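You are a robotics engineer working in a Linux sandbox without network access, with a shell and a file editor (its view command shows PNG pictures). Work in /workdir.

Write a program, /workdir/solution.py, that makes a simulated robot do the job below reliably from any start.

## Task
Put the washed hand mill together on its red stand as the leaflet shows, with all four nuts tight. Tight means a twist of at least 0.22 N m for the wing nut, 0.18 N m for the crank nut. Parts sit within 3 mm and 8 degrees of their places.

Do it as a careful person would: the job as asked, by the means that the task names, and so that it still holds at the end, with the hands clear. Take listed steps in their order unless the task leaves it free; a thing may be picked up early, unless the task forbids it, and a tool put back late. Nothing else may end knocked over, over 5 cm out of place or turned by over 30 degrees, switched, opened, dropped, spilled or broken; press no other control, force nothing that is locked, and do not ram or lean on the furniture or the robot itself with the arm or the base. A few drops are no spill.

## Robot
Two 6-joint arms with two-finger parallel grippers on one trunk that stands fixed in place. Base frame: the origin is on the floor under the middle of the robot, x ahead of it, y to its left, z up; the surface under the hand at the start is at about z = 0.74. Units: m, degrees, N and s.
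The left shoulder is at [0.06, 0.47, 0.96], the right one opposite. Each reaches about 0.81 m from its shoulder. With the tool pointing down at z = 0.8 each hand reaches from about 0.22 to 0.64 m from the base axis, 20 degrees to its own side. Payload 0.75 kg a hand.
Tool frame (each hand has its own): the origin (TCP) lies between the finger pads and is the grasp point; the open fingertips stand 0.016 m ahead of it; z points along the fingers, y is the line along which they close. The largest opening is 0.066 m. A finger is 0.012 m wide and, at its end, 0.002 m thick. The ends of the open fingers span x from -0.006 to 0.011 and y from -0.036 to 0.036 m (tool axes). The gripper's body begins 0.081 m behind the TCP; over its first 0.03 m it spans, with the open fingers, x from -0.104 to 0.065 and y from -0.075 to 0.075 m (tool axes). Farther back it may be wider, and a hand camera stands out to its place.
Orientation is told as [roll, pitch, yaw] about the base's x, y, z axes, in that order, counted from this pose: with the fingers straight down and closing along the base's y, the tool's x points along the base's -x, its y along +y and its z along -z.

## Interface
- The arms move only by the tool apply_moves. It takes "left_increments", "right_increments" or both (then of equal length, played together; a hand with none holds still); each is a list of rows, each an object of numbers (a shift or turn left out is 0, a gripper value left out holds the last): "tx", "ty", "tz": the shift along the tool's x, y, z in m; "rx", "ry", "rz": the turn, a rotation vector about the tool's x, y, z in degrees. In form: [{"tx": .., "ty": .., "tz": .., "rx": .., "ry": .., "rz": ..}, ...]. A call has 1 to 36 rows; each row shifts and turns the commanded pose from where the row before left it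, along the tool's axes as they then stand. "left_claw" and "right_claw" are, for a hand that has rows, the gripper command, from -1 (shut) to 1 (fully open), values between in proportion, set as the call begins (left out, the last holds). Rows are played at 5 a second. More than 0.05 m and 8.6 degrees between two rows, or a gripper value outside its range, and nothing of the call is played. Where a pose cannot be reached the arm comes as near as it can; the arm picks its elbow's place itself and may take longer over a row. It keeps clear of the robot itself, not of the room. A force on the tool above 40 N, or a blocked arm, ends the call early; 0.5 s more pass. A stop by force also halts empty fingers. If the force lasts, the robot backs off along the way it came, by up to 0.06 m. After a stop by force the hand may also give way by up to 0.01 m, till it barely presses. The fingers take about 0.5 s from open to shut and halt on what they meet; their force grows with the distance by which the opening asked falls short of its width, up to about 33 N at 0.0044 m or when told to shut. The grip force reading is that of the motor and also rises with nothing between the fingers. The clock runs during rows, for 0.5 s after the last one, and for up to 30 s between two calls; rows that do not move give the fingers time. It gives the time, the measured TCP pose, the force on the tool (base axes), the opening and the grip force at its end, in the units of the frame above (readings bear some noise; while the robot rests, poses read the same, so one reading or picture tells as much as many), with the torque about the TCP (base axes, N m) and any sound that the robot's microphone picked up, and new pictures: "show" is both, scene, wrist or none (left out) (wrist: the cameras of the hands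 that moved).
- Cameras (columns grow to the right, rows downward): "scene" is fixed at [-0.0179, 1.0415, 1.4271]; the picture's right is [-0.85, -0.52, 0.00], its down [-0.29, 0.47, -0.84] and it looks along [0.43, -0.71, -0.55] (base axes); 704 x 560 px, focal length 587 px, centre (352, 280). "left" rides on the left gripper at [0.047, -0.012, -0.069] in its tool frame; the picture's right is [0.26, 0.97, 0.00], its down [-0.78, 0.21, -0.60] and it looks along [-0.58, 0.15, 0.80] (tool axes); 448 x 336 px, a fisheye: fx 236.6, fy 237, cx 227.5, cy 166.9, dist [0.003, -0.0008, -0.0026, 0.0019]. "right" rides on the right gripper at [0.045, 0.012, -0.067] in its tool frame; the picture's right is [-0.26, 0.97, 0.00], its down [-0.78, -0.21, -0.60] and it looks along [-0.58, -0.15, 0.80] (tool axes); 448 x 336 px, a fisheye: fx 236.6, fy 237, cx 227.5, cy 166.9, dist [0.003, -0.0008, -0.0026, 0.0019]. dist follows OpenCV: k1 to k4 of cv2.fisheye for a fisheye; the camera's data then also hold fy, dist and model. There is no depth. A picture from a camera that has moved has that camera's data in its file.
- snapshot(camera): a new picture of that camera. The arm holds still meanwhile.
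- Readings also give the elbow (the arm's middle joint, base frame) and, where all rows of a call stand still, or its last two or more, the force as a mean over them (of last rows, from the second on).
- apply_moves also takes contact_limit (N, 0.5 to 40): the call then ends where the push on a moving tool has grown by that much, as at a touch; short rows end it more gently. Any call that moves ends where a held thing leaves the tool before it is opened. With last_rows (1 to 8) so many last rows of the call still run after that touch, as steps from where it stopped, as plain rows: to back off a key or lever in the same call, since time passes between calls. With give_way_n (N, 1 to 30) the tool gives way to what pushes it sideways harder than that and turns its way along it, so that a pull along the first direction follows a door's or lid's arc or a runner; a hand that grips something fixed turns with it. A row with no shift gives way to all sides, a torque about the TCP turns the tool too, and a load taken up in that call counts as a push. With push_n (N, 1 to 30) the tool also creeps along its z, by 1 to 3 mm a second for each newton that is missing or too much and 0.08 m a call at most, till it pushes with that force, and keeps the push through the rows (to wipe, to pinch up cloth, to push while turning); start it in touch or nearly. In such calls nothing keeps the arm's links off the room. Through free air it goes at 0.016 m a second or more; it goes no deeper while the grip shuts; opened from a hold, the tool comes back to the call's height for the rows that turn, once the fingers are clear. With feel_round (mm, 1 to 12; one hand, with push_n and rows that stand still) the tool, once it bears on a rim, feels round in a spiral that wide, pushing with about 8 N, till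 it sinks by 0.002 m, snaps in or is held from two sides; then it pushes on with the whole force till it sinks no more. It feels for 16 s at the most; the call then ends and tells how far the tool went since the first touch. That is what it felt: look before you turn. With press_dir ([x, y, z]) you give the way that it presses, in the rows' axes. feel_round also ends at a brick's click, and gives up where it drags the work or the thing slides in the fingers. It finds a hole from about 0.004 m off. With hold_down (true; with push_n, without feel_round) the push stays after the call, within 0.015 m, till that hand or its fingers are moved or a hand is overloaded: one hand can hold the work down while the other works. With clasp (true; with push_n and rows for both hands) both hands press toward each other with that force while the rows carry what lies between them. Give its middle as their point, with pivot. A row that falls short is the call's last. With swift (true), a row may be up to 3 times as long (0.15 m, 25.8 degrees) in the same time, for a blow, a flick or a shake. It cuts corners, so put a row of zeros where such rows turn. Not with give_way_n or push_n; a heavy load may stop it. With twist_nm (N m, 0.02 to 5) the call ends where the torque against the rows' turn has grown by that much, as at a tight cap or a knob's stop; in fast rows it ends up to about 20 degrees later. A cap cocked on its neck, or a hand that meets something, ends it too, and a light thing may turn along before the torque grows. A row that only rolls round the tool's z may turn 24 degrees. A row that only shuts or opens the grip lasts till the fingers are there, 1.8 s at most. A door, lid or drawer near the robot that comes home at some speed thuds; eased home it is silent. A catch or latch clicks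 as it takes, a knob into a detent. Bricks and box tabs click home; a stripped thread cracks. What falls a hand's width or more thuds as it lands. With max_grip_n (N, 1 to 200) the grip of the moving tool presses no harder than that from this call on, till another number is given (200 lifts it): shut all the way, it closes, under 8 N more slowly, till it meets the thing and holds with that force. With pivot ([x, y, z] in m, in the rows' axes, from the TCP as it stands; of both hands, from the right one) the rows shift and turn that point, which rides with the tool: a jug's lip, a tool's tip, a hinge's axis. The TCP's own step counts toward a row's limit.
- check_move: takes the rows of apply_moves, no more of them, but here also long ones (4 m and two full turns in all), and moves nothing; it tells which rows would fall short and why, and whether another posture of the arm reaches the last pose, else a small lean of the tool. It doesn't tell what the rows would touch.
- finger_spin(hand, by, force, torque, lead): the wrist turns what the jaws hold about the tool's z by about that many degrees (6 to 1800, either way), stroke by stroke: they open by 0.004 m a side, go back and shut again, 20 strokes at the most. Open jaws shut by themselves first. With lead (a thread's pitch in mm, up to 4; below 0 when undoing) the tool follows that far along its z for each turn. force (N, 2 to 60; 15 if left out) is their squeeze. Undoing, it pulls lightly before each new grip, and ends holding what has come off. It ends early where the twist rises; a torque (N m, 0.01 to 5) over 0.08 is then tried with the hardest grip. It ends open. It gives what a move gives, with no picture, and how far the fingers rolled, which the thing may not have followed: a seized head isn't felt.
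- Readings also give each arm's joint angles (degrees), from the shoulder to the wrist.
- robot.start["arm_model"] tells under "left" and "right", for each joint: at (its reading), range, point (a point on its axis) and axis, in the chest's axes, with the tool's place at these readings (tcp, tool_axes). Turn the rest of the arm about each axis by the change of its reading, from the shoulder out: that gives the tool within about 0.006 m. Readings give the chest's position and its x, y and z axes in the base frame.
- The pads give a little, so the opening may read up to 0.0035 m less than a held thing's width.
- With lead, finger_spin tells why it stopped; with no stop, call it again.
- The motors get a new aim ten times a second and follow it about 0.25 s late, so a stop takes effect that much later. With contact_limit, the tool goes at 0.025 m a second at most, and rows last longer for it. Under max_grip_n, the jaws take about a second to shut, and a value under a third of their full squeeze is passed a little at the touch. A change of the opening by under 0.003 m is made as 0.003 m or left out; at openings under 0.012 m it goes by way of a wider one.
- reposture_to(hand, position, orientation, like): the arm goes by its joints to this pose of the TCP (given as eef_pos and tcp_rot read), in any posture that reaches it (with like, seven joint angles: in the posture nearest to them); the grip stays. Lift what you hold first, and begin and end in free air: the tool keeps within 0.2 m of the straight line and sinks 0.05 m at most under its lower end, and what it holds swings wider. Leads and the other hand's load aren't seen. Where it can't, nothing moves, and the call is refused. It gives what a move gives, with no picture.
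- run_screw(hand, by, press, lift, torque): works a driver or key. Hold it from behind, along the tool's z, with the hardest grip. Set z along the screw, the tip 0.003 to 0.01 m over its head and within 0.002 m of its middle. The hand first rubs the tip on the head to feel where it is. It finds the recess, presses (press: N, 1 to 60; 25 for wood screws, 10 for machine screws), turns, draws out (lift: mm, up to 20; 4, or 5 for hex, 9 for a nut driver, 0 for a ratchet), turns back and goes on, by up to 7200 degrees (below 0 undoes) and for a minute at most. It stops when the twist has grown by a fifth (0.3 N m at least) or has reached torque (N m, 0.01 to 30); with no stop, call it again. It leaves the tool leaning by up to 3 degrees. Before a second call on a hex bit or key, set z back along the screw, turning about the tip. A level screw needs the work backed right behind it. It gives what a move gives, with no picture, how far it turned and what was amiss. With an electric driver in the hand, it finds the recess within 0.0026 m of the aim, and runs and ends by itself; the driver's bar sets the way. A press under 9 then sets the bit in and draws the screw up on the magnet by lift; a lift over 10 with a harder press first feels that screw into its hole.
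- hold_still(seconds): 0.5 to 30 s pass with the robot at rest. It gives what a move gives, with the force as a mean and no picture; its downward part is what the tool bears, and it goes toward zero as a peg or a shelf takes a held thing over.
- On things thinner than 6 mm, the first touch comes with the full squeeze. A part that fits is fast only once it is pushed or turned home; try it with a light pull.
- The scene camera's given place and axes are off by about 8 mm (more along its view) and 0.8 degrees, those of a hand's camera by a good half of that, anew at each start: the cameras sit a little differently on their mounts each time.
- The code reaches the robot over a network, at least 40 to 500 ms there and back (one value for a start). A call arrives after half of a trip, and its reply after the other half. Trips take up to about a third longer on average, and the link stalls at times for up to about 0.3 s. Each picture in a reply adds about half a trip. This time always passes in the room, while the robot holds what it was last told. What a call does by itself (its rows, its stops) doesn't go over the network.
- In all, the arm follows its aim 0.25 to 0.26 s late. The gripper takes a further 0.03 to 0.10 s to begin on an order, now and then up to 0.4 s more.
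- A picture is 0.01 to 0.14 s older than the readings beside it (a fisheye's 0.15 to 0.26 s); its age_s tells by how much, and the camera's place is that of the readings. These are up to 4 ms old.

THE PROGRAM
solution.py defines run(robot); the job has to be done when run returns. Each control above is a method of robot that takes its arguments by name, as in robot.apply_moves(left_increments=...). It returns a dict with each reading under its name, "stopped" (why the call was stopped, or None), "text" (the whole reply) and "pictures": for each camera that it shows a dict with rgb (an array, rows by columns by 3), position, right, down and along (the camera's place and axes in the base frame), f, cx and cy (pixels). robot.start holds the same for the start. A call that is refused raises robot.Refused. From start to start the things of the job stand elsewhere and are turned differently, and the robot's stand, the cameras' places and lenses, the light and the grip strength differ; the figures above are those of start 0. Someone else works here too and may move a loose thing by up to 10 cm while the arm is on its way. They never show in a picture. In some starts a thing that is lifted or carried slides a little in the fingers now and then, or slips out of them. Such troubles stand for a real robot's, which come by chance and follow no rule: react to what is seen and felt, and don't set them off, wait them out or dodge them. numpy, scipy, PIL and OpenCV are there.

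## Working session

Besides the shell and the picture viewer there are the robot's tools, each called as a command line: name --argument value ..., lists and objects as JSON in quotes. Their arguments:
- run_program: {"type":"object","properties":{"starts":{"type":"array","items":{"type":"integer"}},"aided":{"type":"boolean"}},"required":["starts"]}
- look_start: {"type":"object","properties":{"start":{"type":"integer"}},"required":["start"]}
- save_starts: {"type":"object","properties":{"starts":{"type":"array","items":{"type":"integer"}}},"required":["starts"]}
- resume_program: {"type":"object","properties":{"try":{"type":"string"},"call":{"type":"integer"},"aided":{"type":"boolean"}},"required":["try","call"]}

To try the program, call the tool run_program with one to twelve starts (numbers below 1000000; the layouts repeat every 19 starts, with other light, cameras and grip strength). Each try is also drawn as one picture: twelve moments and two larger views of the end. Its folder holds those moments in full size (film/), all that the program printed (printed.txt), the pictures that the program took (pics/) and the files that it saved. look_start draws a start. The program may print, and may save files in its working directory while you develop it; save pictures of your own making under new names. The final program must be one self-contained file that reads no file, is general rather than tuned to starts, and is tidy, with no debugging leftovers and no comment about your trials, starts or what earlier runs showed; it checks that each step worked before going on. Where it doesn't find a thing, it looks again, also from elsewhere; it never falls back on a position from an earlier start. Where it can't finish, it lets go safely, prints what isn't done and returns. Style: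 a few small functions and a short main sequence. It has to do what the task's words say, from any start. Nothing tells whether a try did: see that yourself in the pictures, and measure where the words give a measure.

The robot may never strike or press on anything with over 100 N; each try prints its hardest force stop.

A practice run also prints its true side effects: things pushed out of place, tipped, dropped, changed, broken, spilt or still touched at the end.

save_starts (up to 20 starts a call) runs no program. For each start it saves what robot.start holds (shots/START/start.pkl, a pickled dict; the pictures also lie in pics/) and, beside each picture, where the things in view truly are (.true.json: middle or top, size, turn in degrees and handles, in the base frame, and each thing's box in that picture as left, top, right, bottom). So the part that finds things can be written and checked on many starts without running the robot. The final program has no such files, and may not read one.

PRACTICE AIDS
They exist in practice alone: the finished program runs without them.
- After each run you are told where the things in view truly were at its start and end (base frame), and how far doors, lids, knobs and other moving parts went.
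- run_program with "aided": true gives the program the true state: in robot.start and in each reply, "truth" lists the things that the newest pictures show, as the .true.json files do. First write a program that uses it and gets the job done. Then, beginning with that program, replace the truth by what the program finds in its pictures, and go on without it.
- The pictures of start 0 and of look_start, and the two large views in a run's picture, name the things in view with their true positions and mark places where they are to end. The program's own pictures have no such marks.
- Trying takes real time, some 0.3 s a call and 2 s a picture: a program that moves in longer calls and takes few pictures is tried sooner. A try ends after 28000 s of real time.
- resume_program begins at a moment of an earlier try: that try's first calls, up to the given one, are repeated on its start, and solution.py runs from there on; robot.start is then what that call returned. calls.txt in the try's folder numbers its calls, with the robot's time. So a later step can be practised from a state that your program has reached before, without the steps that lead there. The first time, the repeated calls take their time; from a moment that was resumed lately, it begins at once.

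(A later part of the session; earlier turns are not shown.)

View /workdir/tmp/sc1.png

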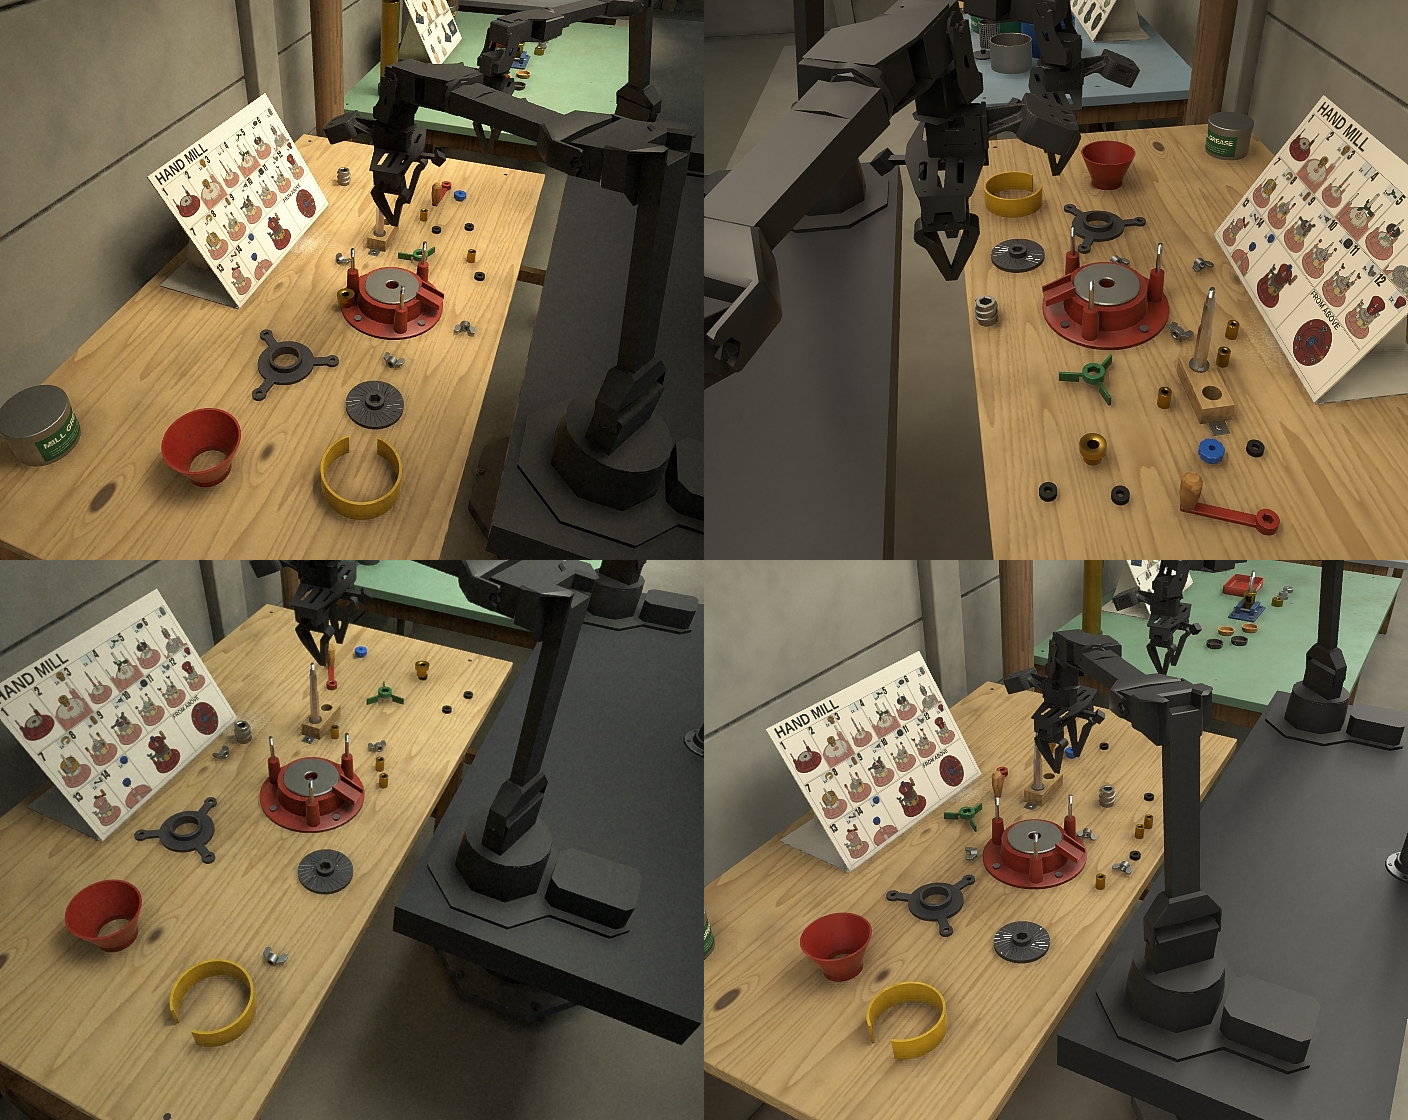

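View /workdir/tmp/sc2.png

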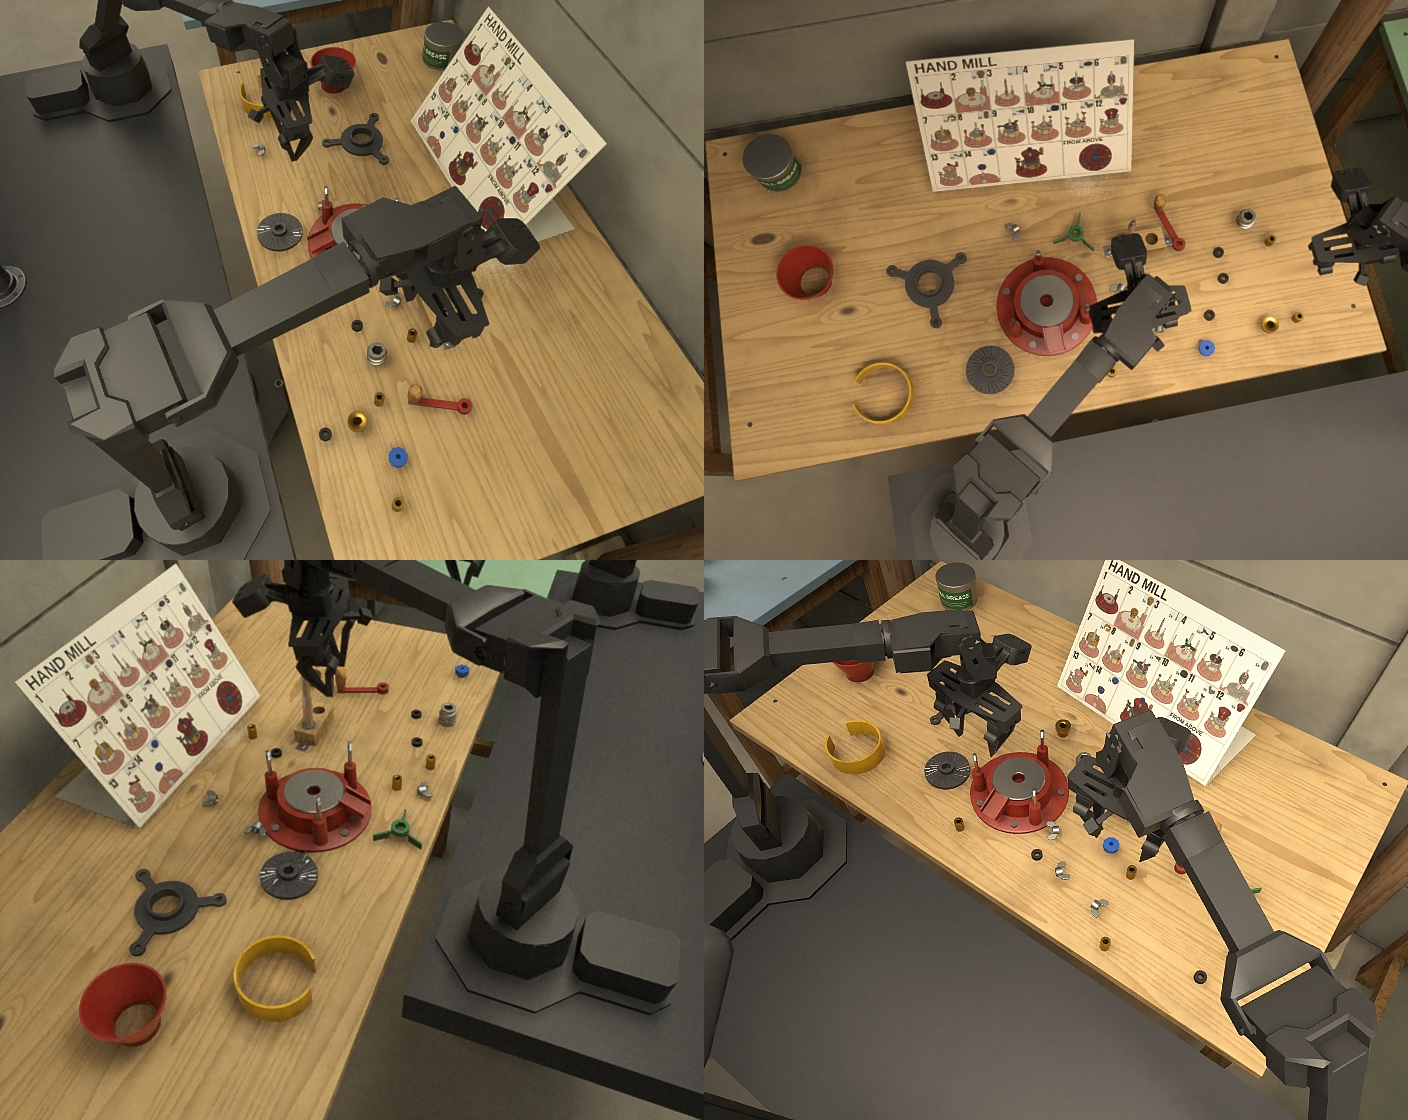

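View /workdir/tmp/sc3.png

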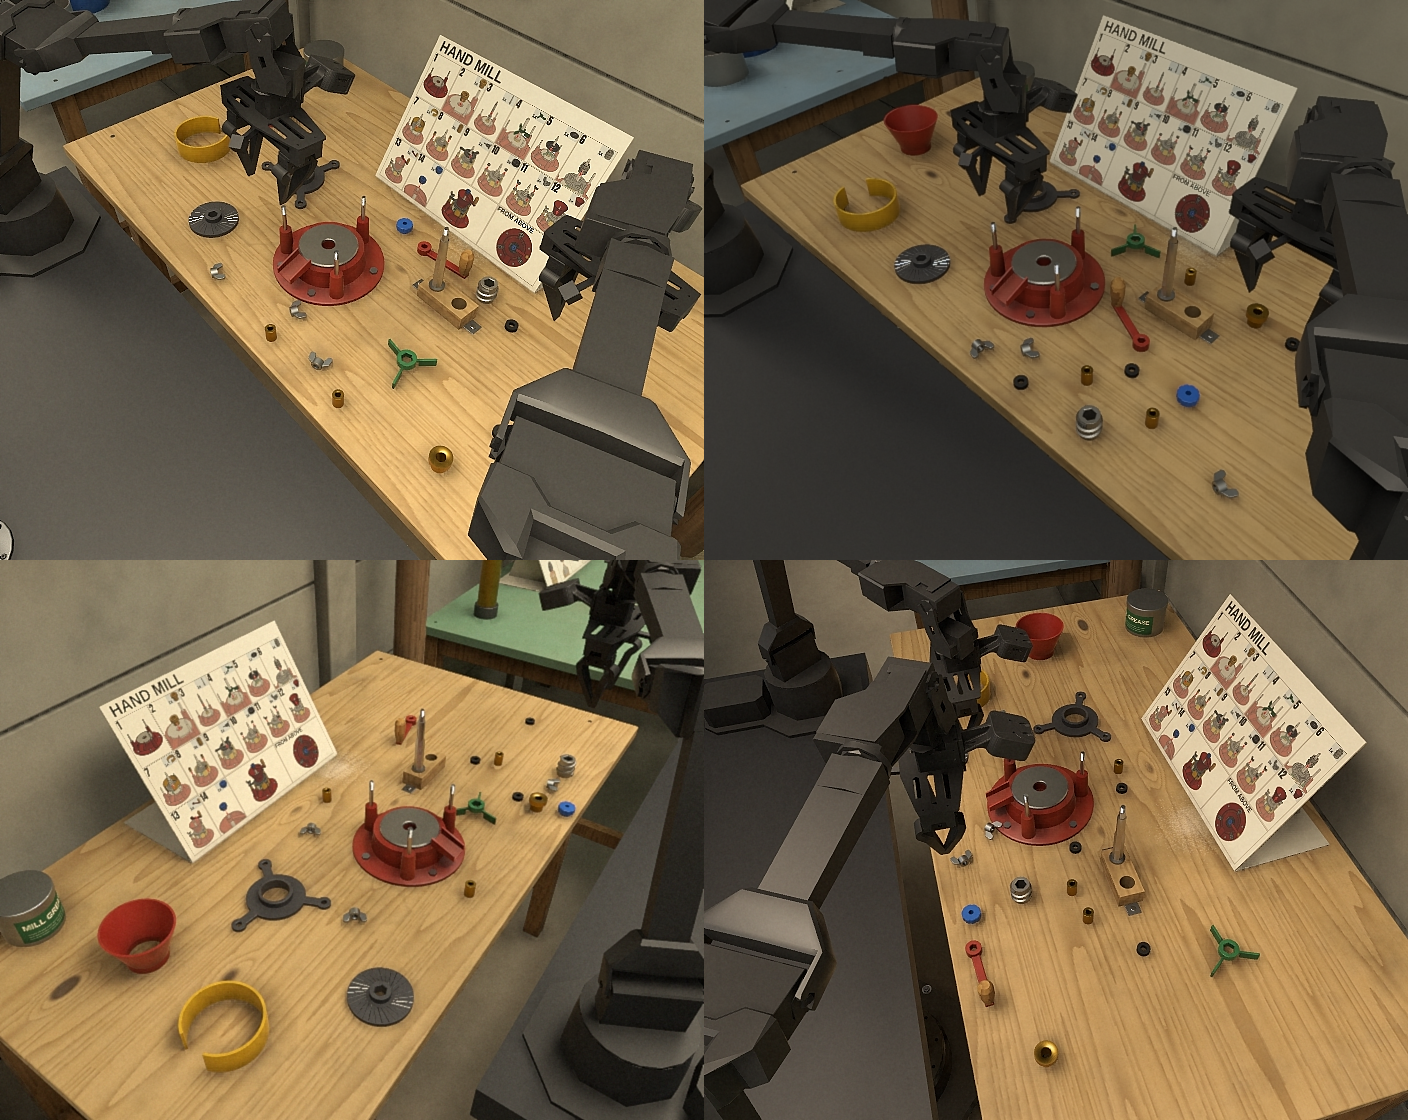

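```bash
cd /workdir; python3 - <<'E'
import json,collections
by=collections.defaultdict(list)
for s in range(19):
    for t in json.load(open(f'/workdir/shots/{s}/pics/000_scene.true.json'))['things']:
        by[t['name']].append((s,t))
for n,l in by.items():
    print('==',n)
    if n in('brass spacer','rubber buffer'):
        import numpy as np
        c=np.array([t['centre'] for s,t in l]); print(c.min(0),c.max(0),set((t['tilt'],tuple(t['size'])) for s,t in l), len(l))
        continue
    for s,t in l: print(s,t['centre'],t['size'],t['yaw'],t['tilt'],t['foot_top_z'],[k for k in t if k not in('name','centre','size','yaw','tilt','foot_top_z','box')] or '')
E
```

```text
== flanged bush
0 [0.313, -0.075, 0.754] [0.034, 0.032, 0.028] -81.0 0 [0.74, 0.768] 
1 [0.317, -0.114, 0.754] [0.034, 0.032, 0.028] -69.0 0 [0.74, 0.768] 
2 [0.346, -0.089, 0.754] [0.034, 0.032, 0.028] 55.0 0 [0.74, 0.768] 
3 [0.286, -0.011, 0.754] [0.034, 0.032, 0.028] 163.0 74 [0.735, 0.774] 
4 [0.604, -0.242, 0.754] [0.034, 0.032, 0.028] -138.0 74 [0.728, 0.78] 
5 [0.53, 0.203, 0.762] [0.034, 0.032, 0.028] -114.0 0 [0.748, 0.776] 
6 [0.416, -0.079, 0.754] [0.034, 0.032, 0.028] -40.0 0 [0.74, 0.768] 
7 [0.412, -0.122, 0.763] [0.034, 0.032, 0.028] 177.0 0 [0.749, 0.777] 
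8 [0.614, -0.217, 0.754] [0.034, 0.032, 0.028] 89.0 0 [0.74, 0.768] 
9 [0.329, -0.406, 0.754] [0.034, 0.032, 0.028] -171.0 0 [0.74, 0.768] 
10 [0.322, -0.166, 0.754] [0.034, 0.032, 0.028] -43.0 0 [0.74, 0.768] 
11 [0.602, -0.092, 0.754] [0.034, 0.032, 0.028] 106.0 0 [0.74, 0.768] 
12 [0.632, 0.278, 0.754] [0.034, 0.032, 0.028] -53.0 0 [0.74, 0.768] 
13 [0.317, -0.246, 0.754] [0.034, 0.032, 0.028] 2.0 0 [0.74, 0.768] 
14 [0.612, -0.146, 0.754] [0.034, 0.032, 0.028] -160.0 0 [0.74, 0.768] 
15 [0.353, -0.024, 0.754] [0.034, 0.032, 0.028] 90.0 0 [0.74, 0.768] 
16 [0.335, -0.313, 0.754] [0.034, 0.032, 0.028] 12.0 0 [0.74, 0.768] 
17 [0.298, -0.086, 0.754] [0.034, 0.032, 0.028] -123.0 0 [0.74, 0.768] 
18 [0.558, 0.168, 0.754] [0.034, 0.032, 0.028] -118.0 0 [0.74, 0.768] 
== mill shaft
0 [0.59, 0.077, 0.825] [0.028, 0.028, 0.163] -90.0 0 [0.744, 0.907] 
1 [0.54, 0.077, 0.825] [0.028, 0.028, 0.163] -90.0 0 [0.744, 0.907] 
2 [0.54, 0.077, 0.825] [0.028, 0.028, 0.163] -90.0 0 [0.744, 0.907] 
3 [0.54, 0.177, 0.825] [0.028, 0.028, 0.163] -90.0 0 [0.744, 0.907] 
4 [0.54, -0.023, 0.825] [0.028, 0.028, 0.163] -90.0 0 [0.744, 0.907] 
5 [0.54, -0.023, 0.825] [0.028, 0.028, 0.163] -90.0 0 [0.744, 0.907] 
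6 [0.59, 0.027, 0.825] [0.028, 0.028, 0.163] -90.0 0 [0.744, 0.907] 
7 [0.54, 0.177, 0.825] [0.028, 0.028, 0.163] -90.0 0 [0.744, 0.907] 
8 [0.54, -0.023, 0.825] [0.028, 0.028, 0.163] -90.0 0 [0.744, 0.907] 
10 [0.54, 0.077, 0.825] [0.028, 0.028, 0.163] -90.0 0 [0.744, 0.907] 
11 [0.54, 0.077, 0.825] [0.028, 0.028, 0.163] -90.0 0 [0.744, 0.907] 
13 [0.54, -0.023, 0.825] [0.028, 0.028, 0.163] -90.0 0 [0.744, 0.907] 
14 [0.54, -0.023, 0.825] [0.028, 0.028, 0.163] -90.0 0 [0.744, 0.907] 
15 [0.59, 0.027, 0.825] [0.028, 0.028, 0.163] -90.0 0 [0.744, 0.907] 
16 [0.54, -0.023, 0.825] [0.028, 0.028, 0.163] -90.0 0 [0.744, 0.907] 
17 [0.59, 0.027, 0.825] [0.028, 0.028, 0.163] -90.0 0 [0.744, 0.907] 
18 [0.54, 0.077, 0.825] [0.028, 0.028, 0.163] -90.0 0 [0.744, 0.907] 
== meal sweeper
0 [0.415, -0.16, 0.751] [0.087, 0.075, 0.023] 9.0 0 [0.74, 0.763] 
1 [0.637, 0.029, 0.751] [0.087, 0.075, 0.023] 164.0 0 [0.74, 0.763] 
2 [0.595, -0.077, 0.751] [0.087, 0.075, 0.023] 152.0 0 [0.74, 0.763] 
3 [0.597, 0.252, 0.751] [0.087, 0.075, 0.023] -175.0 0 [0.74, 0.763] 
4 [0.407, -0.009, 0.751] [0.087, 0.075, 0.023] -147.0 0 [0.74, 0.763] 
5 [0.43, 0.015, 0.751] [0.087, 0.075, 0.023] -144.0 0 [0.74, 0.763] 
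6 [0.448, 0.039, 0.751] [0.087, 0.075, 0.023] 16.0 0 [0.74, 0.763] 
7 [0.462, 0.006, 0.751] [0.087, 0.075, 0.023] 147.0 0 [0.74, 0.763] 
8 [0.625, 0.122, 0.751] [0.087, 0.075, 0.023] -127.0 0 [0.74, 0.763] 
9 [0.587, -0.078, 0.751] [0.087, 0.075, 0.023] -122.0 0 [0.74, 0.763] 
10 [0.583, 0.184, 0.751] [0.087, 0.075, 0.023] -172.0 0 [0.74, 0.763] 
11 [0.289, 0.254, 0.751] [0.087, 0.075, 0.023] 7.0 0 [0.74, 0.763] 
12 [0.501, -0.218, 0.751] [0.087, 0.075, 0.023] 46.0 0 [0.74, 0.763] 
13 [0.402, -0.082, 0.751] [0.087, 0.075, 0.023] 171.0 0 [0.74, 0.763] 
14 [0.626, 0.095, 0.751] [0.087, 0.075, 0.023] 10.0 0 [0.74, 0.763] 
15 [0.449, 0.042, 0.751] [0.087, 0.075, 0.023] 16.0 0 [0.74, 0.763] 
16 [0.653, -0.22, 0.751] [0.087, 0.075, 0.023] -174.0 0 [0.74, 0.763] 
17 [0.52, 0.013, 0.751] [0.087, 0.075, 0.023] -92.0 0 [0.74, 0.763] 
18 [0.416, 0.08, 0.751] [0.087, 0.075, 0.023] 79.0 0 [0.74, 0.763] 
== round grinding plate
0 [0.388, 0.375, 0.749] [0.096, 0.096, 0.018] 65.0 0 [0.74, 0.758] 
1 [0.308, 0.472, 0.749] [0.096, 0.096, 0.018] -88.0 0 [0.74, 0.758] 
2 [0.336, 0.473, 0.749] [0.096, 0.096, 0.018] -139.0 0 [0.74, 0.758] 
3 [0.348, 0.624, 0.749] [0.096, 0.096, 0.018] 66.0 0 [0.74, 0.758] 
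4 [0.624, 0.203, 0.749] [0.096, 0.096, 0.018] 4.0 0 [0.74, 0.758] 
5 [0.395, 0.412, 0.749] [0.096, 0.096, 0.018] 89.0 0 [0.74, 0.758] 
6 [0.378, 0.374, 0.749] [0.096, 0.096, 0.018] -133.0 0 [0.74, 0.758] 
7 [0.336, 0.522, 0.749] [0.096, 0.096, 0.018] 72.0 0 [0.74, 0.758] 
8 [0.354, 0.386, 0.749] [0.096, 0.096, 0.018] 68.0 0 [0.74, 0.758] 
9 [0.304, 0.036, 0.749] [0.096, 0.096, 0.018] 61.0 0 [0.74, 0.758] 
10 [0.344, 0.395, 0.749] [0.096, 0.096, 0.018] 156.0 0 [0.74, 0.758] 
11 [0.43, 0.416, 0.749] [0.096, 0.096, 0.018] -81.0 0 [0.74, 0.758] 
12 [0.405, 0.417, 0.749] [0.096, 0.096, 0.018] -22.0 0 [0.74, 0.758] 
13 [0.352, 0.392, 0.749] [0.096, 0.096, 0.018] -76.0 0 [0.74, 0.758] 
14 [0.335, 0.346, 0.749] [0.096, 0.096, 0.018] -51.0 0 [0.74, 0.758] 
15 [0.365, 0.509, 0.749] [0.096, 0.096, 0.018] 113.0 0 [0.74, 0.758] 
16 [0.294, 0.335, 0.749] [0.096, 0.096, 0.018] -87.0 0 [0.74, 0.758] 
17 [0.375, 0.405, 0.749] [0.096, 0.096, 0.018] -107.0 0 [0.74, 0.758] 
18 [0.295, 0.283, 0.749] [0.096, 0.096, 0.018] -39.0 0 [0.74, 0.758] 
== feed auger
0 [0.398, 0.078, 0.76] [0.036, 0.036, 0.04] -66.0 0 [0.74, 0.78] 
1 [0.492, -0.072, 0.76] [0.036, 0.036, 0.04] -117.0 0 [0.74, 0.78] 
2 [0.282, -0.047, 0.76] [0.036, 0.036, 0.04] -80.0 0 [0.74, 0.78] 
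3 [0.6, 0.376, 0.76] [0.036, 0.036, 0.04] 155.0 0 [0.74, 0.78] 
4 [0.344, -0.184, 0.76] [0.036, 0.036, 0.04] -74.0 0 [0.74, 0.78] 
5 [0.72, -0.252, 0.76] [0.036, 0.036, 0.04] -70.0 0 [0.74, 0.78] 
6 [0.308, 0.209, 0.76] [0.036, 0.036, 0.04] -29.0 0 [0.74, 0.78] 
7 [0.666, 0.271, 0.76] [0.036, 0.036, 0.04] -177.0 0 [0.74, 0.78] 
8 [0.399, -0.074, 0.76] [0.036, 0.036, 0.04] -96.0 0 [0.74, 0.78] 
9 [0.402, -0.299, 0.76] [0.036, 0.036, 0.04] 30.0 0 [0.74, 0.78] 
10 [0.547, -0.178, 0.76] [0.036, 0.036, 0.04] -26.0 0 [0.74, 0.78] 
11 [0.294, -0.062, 0.76] [0.036, 0.036, 0.04] 151.0 0 [0.74, 0.78] 
12 [0.576, 0.185, 0.76] [0.036, 0.036, 0.04] 5.0 0 [0.74, 0.78] 
13 [0.607, -0.082, 0.76] [0.036, 0.036, 0.04] 41.0 0 [0.74, 0.78] 
14 [0.283, -0.092, 0.76] [0.036, 0.036, 0.04] 27.0 0 [0.74, 0.78] 
15 [0.351, -0.165, 0.76] [0.036, 0.036, 0.04] 172.0 0 [0.74, 0.78] 
16 [0.366, -0.036, 0.76] [0.036, 0.036, 0.04] 42.0 0 [0.74, 0.78] 
17 [0.656, 0.169, 0.76] [0.036, 0.036, 0.04] -48.0 0 [0.74, 0.78] 
18 [0.461, -0.235, 0.76] [0.036, 0.036, 0.04] 90.0 0 [0.74, 0.78] 
== guard ring
0 [0.409, 0.538, 0.76] [0.115, 0.111, 0.04] 42.0 0 [0.74, 0.78] 
1 [0.324, 0.622, 0.76] [0.115, 0.111, 0.04] 90.0 0 [0.74, 0.78] 
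2 [0.359, 0.63, 0.76] [0.115, 0.111, 0.04] -6.0 0 [0.74, 0.78] 
3 [0.386, 0.816, 0.76] [0.115, 0.111, 0.04] 146.0 0 [0.74, 0.78] 
4 [0.328, 0.573, 0.76] [0.115, 0.111, 0.04] 76.0 0 [0.74, 0.78] 
5 [0.365, 0.554, 0.76] [0.115, 0.111, 0.04] 17.0 0 [0.74, 0.78] 
6 [0.391, 0.564, 0.76] [0.115, 0.111, 0.04] 106.0 0 [0.74, 0.78] 
7 [0.359, 0.815, 0.76] [0.115, 0.111, 0.04] 163.0 0 [0.74, 0.78] 
8 [0.417, 0.622, 0.76] [0.115, 0.111, 0.04] 171.0 0 [0.74, 0.78] 
9 [0.37, 0.436, 0.76] [0.115, 0.111, 0.04] -156.0 0 [0.74, 0.78] 
10 [0.335, 0.603, 0.76] [0.115, 0.111, 0.04] 169.0 0 [0.74, 0.78] 
11 [0.365, 0.603, 0.76] [0.115, 0.111, 0.04] -74.0 0 [0.74, 0.78] 
12 [0.33, 0.604, 0.76] [0.115, 0.111, 0.04] 176.0 0 [0.74, 0.78] 
13 [0.464, 0.606, 0.76] [0.115, 0.111, 0.04] 86.0 0 [0.74, 0.78] 
14 [0.357, 0.538, 0.76] [0.115, 0.111, 0.04] 169.0 0 [0.74, 0.78] 
15 [0.506, 0.675, 0.76] [0.115, 0.111, 0.04] 174.0 0 [0.74, 0.78] 
16 [0.368, 0.517, 0.76] [0.115, 0.111, 0.04] -170.0 0 [0.74, 0.78] 
17 [0.402, 0.614, 0.76] [0.115, 0.111, 0.04] -125.0 0 [0.74, 0.78] 
18 [0.397, 0.702, 0.76] [0.115, 0.111, 0.04] 26.0 0 [0.74, 0.78] 
== three-eared grinding plate
0 [0.588, 0.525, 0.749] [0.166, 0.147, 0.019] 0.0 0 [0.74, 0.759] 
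1 [0.508, 0.518, 0.749] [0.166, 0.147, 0.019] -50.0 0 [0.74, 0.759] 
2 [0.578, 0.496, 0.749] [0.166, 0.147, 0.019] 171.0 0 [0.74, 0.759] 
3 [0.539, 0.627, 0.749] [0.166, 0.147, 0.019] -16.0 0 [0.74, 0.759] 
4 [0.488, 0.358, 0.749] [0.166, 0.147, 0.019] -1.0 0 [0.74, 0.759] 
5 [0.59, 0.368, 0.749] [0.166, 0.147, 0.019] -127.0 0 [0.74, 0.759] 
6 [0.56, 0.445, 0.749] [0.166, 0.147, 0.019] -90.0 0 [0.74, 0.759] 
7 [0.591, 0.557, 0.749] [0.166, 0.147, 0.019] 63.0 0 [0.74, 0.759] 
8 [0.562, 0.371, 0.749] [0.166, 0.147, 0.019] -74.0 0 [0.74, 0.759] 
9 [0.562, 0.219, 0.749] [0.166, 0.147, 0.019] -160.0 0 [0.74, 0.759] 
10 [0.552, 0.467, 0.749] [0.166, 0.147, 0.019] -150.0 0 [0.74, 0.759] 
11 [0.585, 0.562, 0.749] [0.166, 0.147, 0.019] 0.0 0 [0.74, 0.759] 
12 [0.558, 0.531, 0.749] [0.166, 0.147, 0.019] 90.0 0 [0.74, 0.759] 
13 [0.547, 0.367, 0.749] [0.166, 0.147, 0.019] 142.0 0 [0.74, 0.759] 
14 [0.586, 0.345, 0.749] [0.166, 0.147, 0.019] 107.0 0 [0.74, 0.759] 
15 [0.617, 0.465, 0.749] [0.166, 0.147, 0.019] -6.0 0 [0.74, 0.759] 
16 [0.59, 0.386, 0.749] [0.166, 0.147, 0.019] -26.0 0 [0.74, 0.759] 
17 [0.601, 0.425, 0.749] [0.166, 0.147, 0.019] -171.0 0 [0.74, 0.759] 
18 [0.455, 0.471, 0.749] [0.166, 0.147, 0.019] 19.0 0 [0.74, 0.759] 
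== brass spacer
[ 0.268 -0.55   0.753] [0.705 0.406 0.753] {(0, (0.018, 0.018, 0.026))} 57
== rubber buffer
[ 0.272 -0.405  0.744] [0.636 0.222 0.744] {(0, (0.022, 0.022, 0.009))} 57
== mill hopper
0 [0.645, 0.721, 0.775] [0.112, 0.112, 0.07] -168.0 0 [0.74, 0.81] 
1 [0.522, 0.746, 0.775] [0.112, 0.112, 0.07] -103.0 0 [0.74, 0.81] 
2 [0.582, 0.748, 0.775] [0.112, 0.112, 0.07] -79.0 0 [0.74, 0.81] 
3 [0.549, 0.823, 0.775] [0.112, 0.112, 0.07] -178.0 0 [0.74, 0.81] 
4 [0.619, 0.541, 0.775] [0.112, 0.112, 0.07] 121.0 0 [0.74, 0.81] 
5 [0.587, 0.611, 0.775] [0.112, 0.112, 0.07] 28.0 0 [0.74, 0.81] 
6 [0.596, 0.612, 0.775] [0.112, 0.112, 0.07] 165.0 0 [0.74, 0.81] 
7 [0.575, 0.781, 0.775] [0.112, 0.112, 0.07] -144.0 0 [0.74, 0.81] 
8 [0.588, 0.57, 0.775] [0.112, 0.112, 0.07] 16.0 0 [0.74, 0.81] 
9 [0.551, 0.447, 0.775] [0.112, 0.112, 0.07] -127.0 0 [0.74, 0.81] 
10 [0.592, 0.712, 0.775] [0.112, 0.112, 0.07] -77.0 0 [0.74, 0.81] 
11 [0.52, 0.727, 0.775] [0.112, 0.112, 0.07] 171.0 0 [0.74, 0.81] 
12 [0.508, 0.779, 0.775] [0.112, 0.112, 0.07] -142.0 0 [0.74, 0.81] 
13 [0.644, 0.594, 0.775] [0.112, 0.112, 0.07] 112.0 0 [0.74, 0.81] 
14 [0.56, 0.662, 0.775] [0.112, 0.112, 0.07] -132.0 0 [0.74, 0.81] 
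15 [0.698, 0.65, 0.775] [0.112, 0.112, 0.07] 132.0 0 [0.74, 0.81] 
16 [0.573, 0.63, 0.775] [0.112, 0.112, 0.07] 15.0 0 [0.74, 0.81] 
17 [0.608, 0.622, 0.775] [0.112, 0.112, 0.07] -177.0 0 [0.74, 0.81] 
18 [0.574, 0.755, 0.775] [0.112, 0.112, 0.07] 169.0 0 [0.74, 0.81] 
== mill crank
0 [0.681, -0.118, 0.77] [0.115, 0.026, 0.06] -20.0 0 [0.74, 0.8] 
1 [0.493, -0.241, 0.77] [0.115, 0.026, 0.06] -13.0 0 [0.74, 0.8] 
2 [0.489, -0.246, 0.77] [0.115, 0.026, 0.06] 150.0 0 [0.74, 0.8] 
3 [0.511, -0.1, 0.77] [0.115, 0.026, 0.06] -163.0 0 [0.74, 0.8] 
4 [0.486, -0.157, 0.77] [0.115, 0.026, 0.06] 147.0 0 [0.74, 0.8] 
5 [0.464, -0.279, 0.77] [0.115, 0.026, 0.06] 87.0 0 [0.74, 0.8] 
6 [0.552, -0.187, 0.77] [0.115, 0.026, 0.06] 156.0 0 [0.74, 0.8] 
7 [0.608, -0.029, 0.77] [0.115, 0.026, 0.06] -61.0 0 [0.74, 0.8] 
8 [0.642, -0.034, 0.77] [0.115, 0.026, 0.06] 114.0 0 [0.74, 0.8] 
9 [0.477, -0.415, 0.77] [0.115, 0.026, 0.06] 154.0 0 [0.74, 0.8] 
10 [0.567, -0.02, 0.772] [0.115, 0.026, 0.06] 15.0 2 [0.74, 0.803] 
11 [0.494, -0.104, 0.77] [0.115, 0.026, 0.06] 21.0 0 [0.74, 0.8] 
12 [0.53, -0.107, 0.77] [0.115, 0.026, 0.06] -9.0 0 [0.74, 0.8] 
13 [0.611, 0.024, 0.77] [0.115, 0.026, 0.06] -83.0 0 [0.74, 0.8] 
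14 [0.471, -0.006, 0.77] [0.115, 0.026, 0.06] 65.0 0 [0.74, 0.8] 
15 [0.708, -0.117, 0.77] [0.115, 0.026, 0.06] 105.0 0 [0.74, 0.8] 
16 [0.27, -0.16, 0.77] [0.115, 0.026, 0.06] -87.0 0 [0.74, 0.8] 
17 [0.701, -0.178, 0.77] [0.115, 0.026, 0.06] 0.0 0 [0.74, 0.8] 
18 [0.483, -0.114, 0.77] [0.115, 0.026, 0.06] 61.0 0 [0.74, 0.8] 
== wing nut
0 [0.525, 0.084, 0.749] [0.039, 0.018, 0.023] -155.0 90 [0.74, 0.758] 
1 [0.461, 0.112, 0.749] [0.039, 0.018, 0.023] 53.0 90 [0.74, 0.758] 
2 [0.48, 0.116, 0.749] [0.039, 0.018, 0.023] -32.0 90 [0.74, 0.758] 
3 [0.291, 0.429, 0.749] [0.039, 0.018, 0.023] 115.0 90 [0.74, 0.758] 
4 [0.459, 0.473, 0.749] [0.039, 0.018, 0.023] 143.0 90 [0.74, 0.758] 
5 [0.296, 0.186, 0.749] [0.039, 0.018, 0.023] -169.0 90 [0.74, 0.758] 
6 [0.596, 0.123, 0.749] [0.039, 0.018, 0.023] 127.0 90 [0.74, 0.758] 
7 [0.326, 0.711, 0.749] [0.039, 0.018, 0.023] 1.0 90 [0.74, 0.758] 
8 [0.277, 0.125, 0.749] [0.039, 0.018, 0.023] 176.0 90 [0.74, 0.758] 
9 [0.412, 0.07, 0.749] [0.039, 0.018, 0.023] 74.0 90 [0.736, 0.761] 
9 [0.319, 0.277, 0.749] [0.039, 0.018, 0.023] -74.0 90 [0.74, 0.758] 
10 [0.364, 0.048, 0.749] [0.039, 0.018, 0.023] 77.0 90 [0.74, 0.758] 
11 [0.277, 0.152, 0.749] [0.039, 0.018, 0.023] -58.0 90 [0.74, 0.758] 
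12 [0.345, 0.08, 0.749] [0.039, 0.018, 0.023] 50.0 90 [0.74, 0.758] 
12 [0.409, 0.147, 0.749] [0.039, 0.018, 0.023] -139.0 90 [0.736, 0.761] 
13 [0.334, 0.104, 0.749] [0.039, 0.018, 0.023] 70.0 90 [0.74, 0.758] 
14 [0.275, 0.122, 0.749] [0.039, 0.018, 0.023] -6.0 90 [0.74, 0.758] 
15 [0.479, 0.409, 0.749] [0.039, 0.018, 0.023] -143.0 90 [0.74, 0.758] 
16 [0.347, 0.117, 0.749] [0.039, 0.018, 0.023] 41.0 90 [0.736, 0.761] 
17 [0.637, 0.258, 0.749] [0.039, 0.018, 0.023] -36.0 90 [0.74, 0.758] 
18 [0.302, 0.475, 0.749] [0.039, 0.018, 0.023] -42.0 90 [0.74, 0.758] 
```

```bash
cd /workdir; mkdir -p dev; cat > dev/util.py <<'E'
import json, numpy as np, cv2
from PIL import Image
def loadpic(path):
    p=json.load(open(path.replace('.png','.json')))
    for k in ('position','right','down','along','dist'):
        if k in p: p[k]=np.array(p[k],float)
    p['rgb']=np.array(Image.open(path).convert('RGB'))
    return p
def camR(p): return np.array([p['right'],p['down'],p['along']]).T
def proj(p,X):
    q=(np.asarray(X,float)-p['position'])@camR(p)
    if p.get('model')=='fisheye':
        r=np.hypot(q[...,0],q[...,1])+1e-12; t=np.arctan2(r,q[...,2]); k=p['dist']
        d=t*(1+k[0]*t**2+k[1]*t**4+k[2]*t**6+k[3]*t**8)
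        return np.stack([p['cx']+p['f']*d*q[...,0]/r,p['cy']+p['fy']*d*q[...,1]/r],-1)
    return np.stack([p['cx']+p['f']*q[...,0]/q[...,2],p['cy']+p['f']*q[...,1]/q[...,2]],-1)
def ray(p,uv):
    uv=np.asarray(uv,float)
    x=(uv[...,0]-p['cx'])/p['f']; y=(uv[...,1]-p['cy'])/p.get('fy',p['f'])
    if p.get('model')=='fisheye':
        d=np.hypot(x,y)+1e-12; t=d.copy(); k=p['dist']
        for _ in range(6): t=d/(1+k[0]*t**2+k[1]*t**4+k[2]*t**6+k[3]*t**8)
        q=np.stack([np.sin(t)*x/d,np.sin(t)*y/d,np.cos(t)],-1)
    else:
        q=np.stack([x,y,np.ones_like(x)],-1); q/=np.linalg.norm(q,axis=-1,keepdims=True)
    return q@camR(p).T
def onplane(p,uv,z):
    d=ray(p,uv); return p['position']+d*((z-p['position'][2])/d[...,2])[...,None]
def sheet(ims,cols,scale=1):
    h=max(i.shape[0] for i in ims); w=max(i.shape[1] for i in ims)
    rows=(len(ims)+cols-1)//cols
    W=np.zeros((rows*h,cols*w,3),np.uint8)
    for k,i in enumerate(ims): W[(k//cols)*h:(k//cols)*h+i.shape[0],(k%cols)*w:(k%cols)*w+i.shape[1]]=i
    if scale!=1: W=cv2.resize(W,None,fx=scale,fy=scale,interpolation=cv2.INTER_CUBIC if scale>1 else cv2.INTER_AREA)
    return W
def save(path,im): Image.fromarray(im).save(path)
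E
python3 - <<'E'
import sys; sys.path.insert(0,'/workdir/dev')
from util import *
p=loadpic('/workdir/shots/0/pics/000_scene.png')
print(onplane(p,[[229,299],[313,210],[328,305],[534,205],[308,155],[345,250]],0.74))
a,b=onplane(p,[[229,299],[313,210]],0.74)
for z in (0.9,0.92,0.94,0.96,0.98): 
    c=onplane(p,[[141,167],[251,102]],z); print(z,c[0]-a,c[1]-b)
E
```

```text
[[ 0.70193234  0.34026883  0.74      ]
 [ 0.78414285 -0.07889341  0.74      ]
 [ 0.51914466  0.25311933  0.74      ]
 [ 0.30290572 -0.40673127  0.74      ]
 [ 1.01559811 -0.38729549  0.74      ]
 [ 0.60479869  0.05161312  0.74      ]]
0.9 [ 0.35900548 -0.13334085  0.16      ] [ 0.3850974  -0.23947833  0.16      ]
0.92 [ 0.31807063 -0.10167429  0.18      ] [ 0.34005319 -0.18788008  0.18      ]
0.94 [ 0.27713579 -0.07000774  0.2       ] [ 0.29500898 -0.13628184  0.2       ]
0.96 [ 0.23620094 -0.03834119  0.22      ] [ 0.24996476 -0.08468359  0.22      ]
0.98 [ 0.1952661  -0.00667463  0.24      ] [ 0.20492055 -0.03308535  0.24      ]
```

```bash
cd /workdir; cat > dev/base0.py <<'E'
import numpy as np, pickle, time
from scipy.spatial.transform import Rotation as Rot
R0=np.diag([-1.,1.,-1.])
def rpy(r): return Rot.from_euler('xyz',r,degrees=True).as_matrix()@R0
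def torpy(R): return Rot.from_matrix(R@R0).as_euler('xyz',degrees=True)
np.set_printoptions(precision=4,suppress=True,linewidth=200)
class Arm:
    def __init__(s,robot,hand):
        s.robot=robot; s.hand=hand; s.take(robot.start); s.cp=s.p.copy(); s.cR=s.R.copy()
    def take(s,r):
        h=s.hand; s.r=r; s.p=np.array(r[h+'_eef_pos']); s.R=rpy(r[h+'_tcp_rot']); s.q=np.array(r[h+'_joint angles']); s.F=np.array(r[h+'_force']); s.M=np.array(r[h+'_moment']); s.gap=r[h+'_finger_gap']; s.grip=r[h+'_grip_force']
    def rows(s,p,R,step=0.04,astep=8):
        dv=Rot.from_matrix(s.cR.T@R).as_rotvec()
        n=max(1,int(np.ceil(np.linalg.norm(p-s.cp)/step)),int(np.ceil(np.degrees(np.linalg.norm(dv))/astep)))
        out=[]; Rc=s.cR.copy(); d=(p-s.cp)/n
        for i in range(n):
            t=Rc.T@d; w=np.degrees(dv/n)
            out.append(dict(zip(('tx','ty','tz','rx','ry','rz'),map(float,[*t,*w]))))
            Rc=Rc@Rot.from_rotvec(dv/n).as_matrix()
        return out
    def go(s,p,R=None,step=0.04,still=0,claw=None,**kw):
        p=np.array(p,float); R=s.cR if R is None else R
        rows=s.rows(p,R,step)+[{'tx':0.0}]*still
        if claw is not None: kw[s.hand+'_claw']=claw
        while rows:
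            k=dict(kw)
            if len(rows)>36: k.pop('show',None)
            r=s.robot.apply_moves(**{s.hand+'_increments':rows[:36]},**k); rows=rows[36:]
        s.cp=p; s.cR=R; s.take(r); return r
    def rep(s,tag=''):
        print(tag,s.hand,'t',s.r['time'],'p',s.p,'err_mm',np.round((s.p-s.cp)*1e3,1),'rerr',np.round(np.degrees(Rot.from_matrix(s.R@s.cR.T).as_rotvec()),1),'q',s.q,'F',s.F,'M',s.M,'gap',s.gap,s.grip,s.r['stopped'])
E
cat dev/base0.py > solution.py; cat >> solution.py <<'E'
def run(robot):
    import os,sys
    print(os.getcwd(), os.listdir('.'), sys.version, os.path.exists('/workdir/dev/util.py'), os.cpu_count())
    print([a for a in dir(robot) if not a.startswith('_')])
    L=Arm(robot,'left'); Rr=Arm(robot,'right')
    Rr.go([0.35,-0.3,1.05],rpy([0,0,0])); Rr.rep()
    a=np.array([0.702,0.340,0.74]); b=np.array([0.784,-0.079,0.74]); up=np.array([0.165,0.032,0.255])
    n=np.cross(b-a,up); n/=np.linalg.norm(n); print(n)
    ct=np.array([0.047,-0.012,-0.069]); al=np.array([-0.58,0.15,0.80])
    R=rpy([0,-22,0])
    first=True
    for v in (0.75,0.47,0.2):
        for u in (0.17,0.5,0.83):
            c=a+(b-a)*u+up*v
            cam=c-R@al*0.165
            r=L.go(cam-R@ct,R,still=2,show='wrist'); L.rep()
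            if first: print(r['text']); print(r.keys()); first=False
    r=L.go([0.45,0.25,1.0],rpy([0,0,0]),still=2,show='both'); L.rep()
    r=L.go(L.cp,still=2); L.rep()
    r=L.go(L.cp,still=2); L.rep()
    for i in range(6):
        r=L.go(L.cp+[0.001,0,0]); L.rep()
    for i in range(6):
        r=L.go(L.cp+[-0.001,0,0]); L.rep()
E
```

```text
(no output)
```

run_program --starts '[0]' --aided true

```text
start 0: the program ran to its end; ended at 33 s after 25 calls; force stops 0; side effects: none; picture: runs/003_start0/film.png
truly, at the start (base frame, m): flanged bush middle [0.313, -0.075, 0.754], turned -81.0 degrees; mill shaft middle [0.59, 0.077, 0.825], turned -90.0 degrees; meal sweeper middle [0.415, -0.16, 0.751], turned 9.0 degrees; round grinding plate middle [0.388, 0.375, 0.749], turned 65.0 degrees; feed auger middle [0.398, 0.078, 0.76], turned -66.0 degrees; guard ring middle [0.409, 0.538, 0.76], turned 42.0 degrees; three-eared grinding plate middle [0.588, 0.525, 0.749], turned 0.0 degrees; brass spacer middle [0.509, 0.406, 0.753], turned -47.0 degrees; rubber buffer middle [0.574, -0.127, 0.744], turned -158.0 degrees; brass spacer middle [0.393, -0.083, 0.753], turned -90.0 degrees; rubber buffer middle [0.53, -0.007, 0.744], turned -175.0 degrees; brass spacer middle [0.38, -0.243, 0.753], turned -43.0 degrees; rubber buffer middle [0.374, 0.008, 0.744], turned 26.0 degrees; mill hopper middle [0.645, 0.721, 0.775], turned -168.0 degrees; mill crank middle [0.681, -0.118, 0.77], turned -20.0 degrees; wing nut middle [0.525, 0.084, 0.749], turned -155.0 degrees
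truly, at the end (base frame, m): flanged bush middle [0.313, -0.075, 0.754], turned -81.0 degrees; mill shaft middle [0.59, 0.077, 0.825], turned -90.0 degrees; meal sweeper middle [0.415, -0.16, 0.751], turned 9.0 degrees; round grinding plate middle [0.388, 0.375, 0.749], turned 65.0 degrees; feed auger middle [0.398, 0.078, 0.76], turned -66.0 degrees; guard ring middle [0.409, 0.538, 0.76], turned 42.0 degrees; three-eared grinding plate middle [0.588, 0.525, 0.749], turned 0.0 degrees; brass spacer middle [0.509, 0.406, 0.753], turned -47.0 degrees; brass spacer middle [0.393, -0.083, 0.753], turned -90.0 degrees; rubber buffer middle [0.53, -0.007, 0.744], turned -175.0 degrees; brass spacer middle [0.38, -0.243, 0.753], turned -43.0 degrees; rubber buffer middle [0.374, 0.008, 0.744], turned 26.0 degrees; mill hopper middle [0.645, 0.721, 0.775], turned -168.0 degrees; wing nut middle [0.525, 0.084, 0.749], turned -155.0 degrees; wing nut middle [0.592, 0.372, 0.749], turned -110.0 degrees; wing nut middle [0.46, -0.024, 0.749], turned -93.0 degrees
rr_mm [-190.6  264.7   81. ] rerr [-1.   7.6 -0.2] q [-12.  -24.1   0.  110.1  -0.7 101.6 -12.3] F [-1.1 -1.1 -1.3] M [ 0.04 -0.07 -0.02] gap 0.066 0.1 None
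 left t 24.5 p [0.2601 0.5149 1.0819] err_mm [-190.9  264.9   81.9] rerr [-1.   7.4 -0.2] q [-12.  -24.1   0.  109.9  -0.7 101.7 -12.3] F [-0.8  0.1 -0.8] M [-0.01 -0.09 -0.01] gap 0.066 0.1 None
 left t 25.3 p [0.2601 0.5149 1.082 ] err_mm [-191.9  264.9   82. ] rerr [-1.   7.4 -0.2] q [-12.  -24.1   0.  109.9  -0.7 101.7 -12.3] F [ 0.3 -0.3 -0.7] M [-0.03  0.01 -0.03] gap 0.066 0.0 None
 left t 26.0 p [0.2601 0.5149 1.082 ] err_mm [-192.9  264.9   82. ] rerr [-1.   7.4 -0.2] q [-12.  -24.1   0.  109.9  -0.7 101.7 -12.3] F [-0.5 -0.2  0.1] M [ 0.01 -0.01 -0.03] gap 0.066 0.1 None
 left t 26.8 p [0.2601 0.5149 1.082 ] err_mm [-193.9  264.9   82. ] rerr [-0.9  7.4 -0.2] q [-12.  -24.1   0.  109.9  -0.7 101.7 -12.3] F [-1.1 -0.4 -1.5] M [-0.07  0.01 -0.03] gap 0.066 0.0 None
 left t 27.6 p [0.2611 0.5151 1.082 ] err_mm [-193.9  265.1   82. ] rerr [-1.   7.5 -0.2] q [-12.  -23.9   0.  109.8  -0.7 101.7 -12.3] F [-1.6 -0.6 -0.8] M [-0.06  0.02 -0.01] gap 0.066 0.1 None
 left t 28.3 p [0.2619 0.5147 1.0813] err_mm [-194.1  264.7   81.3] rerr [-0.9  7.5 -0.1] q [-11.8 -23.7   0.  109.8  -0.7 101.5 -12.1] F [-1.4 -1.1 -0.6] M [-0.02  0.04  0.01] gap 0.066 0.0 None
 left t 29.1 p [0.2624 0.5145 1.0811] err_mm [-192.6  264.5   81.1] rerr [-0.9  7.4 -0.2] q [-11.7 -23.7   0.  109.8  -0.7 101.4 -12.1] F [-0.4 -0.4  0.6] M [-0.05  0.08  0.03] gap 0.066 0.1 None
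 left t 29.8 p [0.2624 0.5145 1.0811] err_mm [-191.6  264.5   81.1] rerr [-0.9  7.4 -0.2] q [-11.7 -23.7   0.  109.8  -0.7 101.4 -12.1] F [0.3 0.9 0.7] M [-0.03  0.07 -0.04] gap 0.066 0.2 None
 left t 30.6 p [0.2623 0.5148 1.0811] err_mm [-190.7  264.8   81.1] rerr [-0.9  7.4 -0.2] q [-11.8 -23.7   0.  109.7  -0.7 101.4 -12.2] F [ 1.7  0.6 -0.7] M [-0.02 -0.03  0.03] gap 0.066 0.1 None
 left t 31.3 p [0.2623 0.5154 1.0815] err_mm [-189.7  265.4   81.5] rerr [-0.9  7.3 -0.2] q [-12.  -23.8   0.  109.7  -0.7 101.4 -12.3] F [ 1.7 -0.9  0.9] M [ 0.   -0.04  0.  ] gap 0.066 0.1 None
 left t 32.1 p [0.2619 0.5153 1.082 ] err_mm [-189.1  265.3   82. ] rerr [-0.9  7.2 -0.2] q [-12.  -23.9   0.  109.7  -0.7 101.5 -12.3] F [2.5 0.1 0.7] M [-0.01 -0.08  0.01] gap 0.066 0.0 None
 left t 32.8 p [0.2604 0.5148 1.0829] err_mm [-189.6  264.8   82.9] rerr [-0.9  7.2 -0.2] q [-12.  -24.2   0.  109.8  -0.7 101.6 -12.3] F [2.5 0.8 0.8] M [-0.02 -0.09  0.  ] gap 0.066 0.1 None
```

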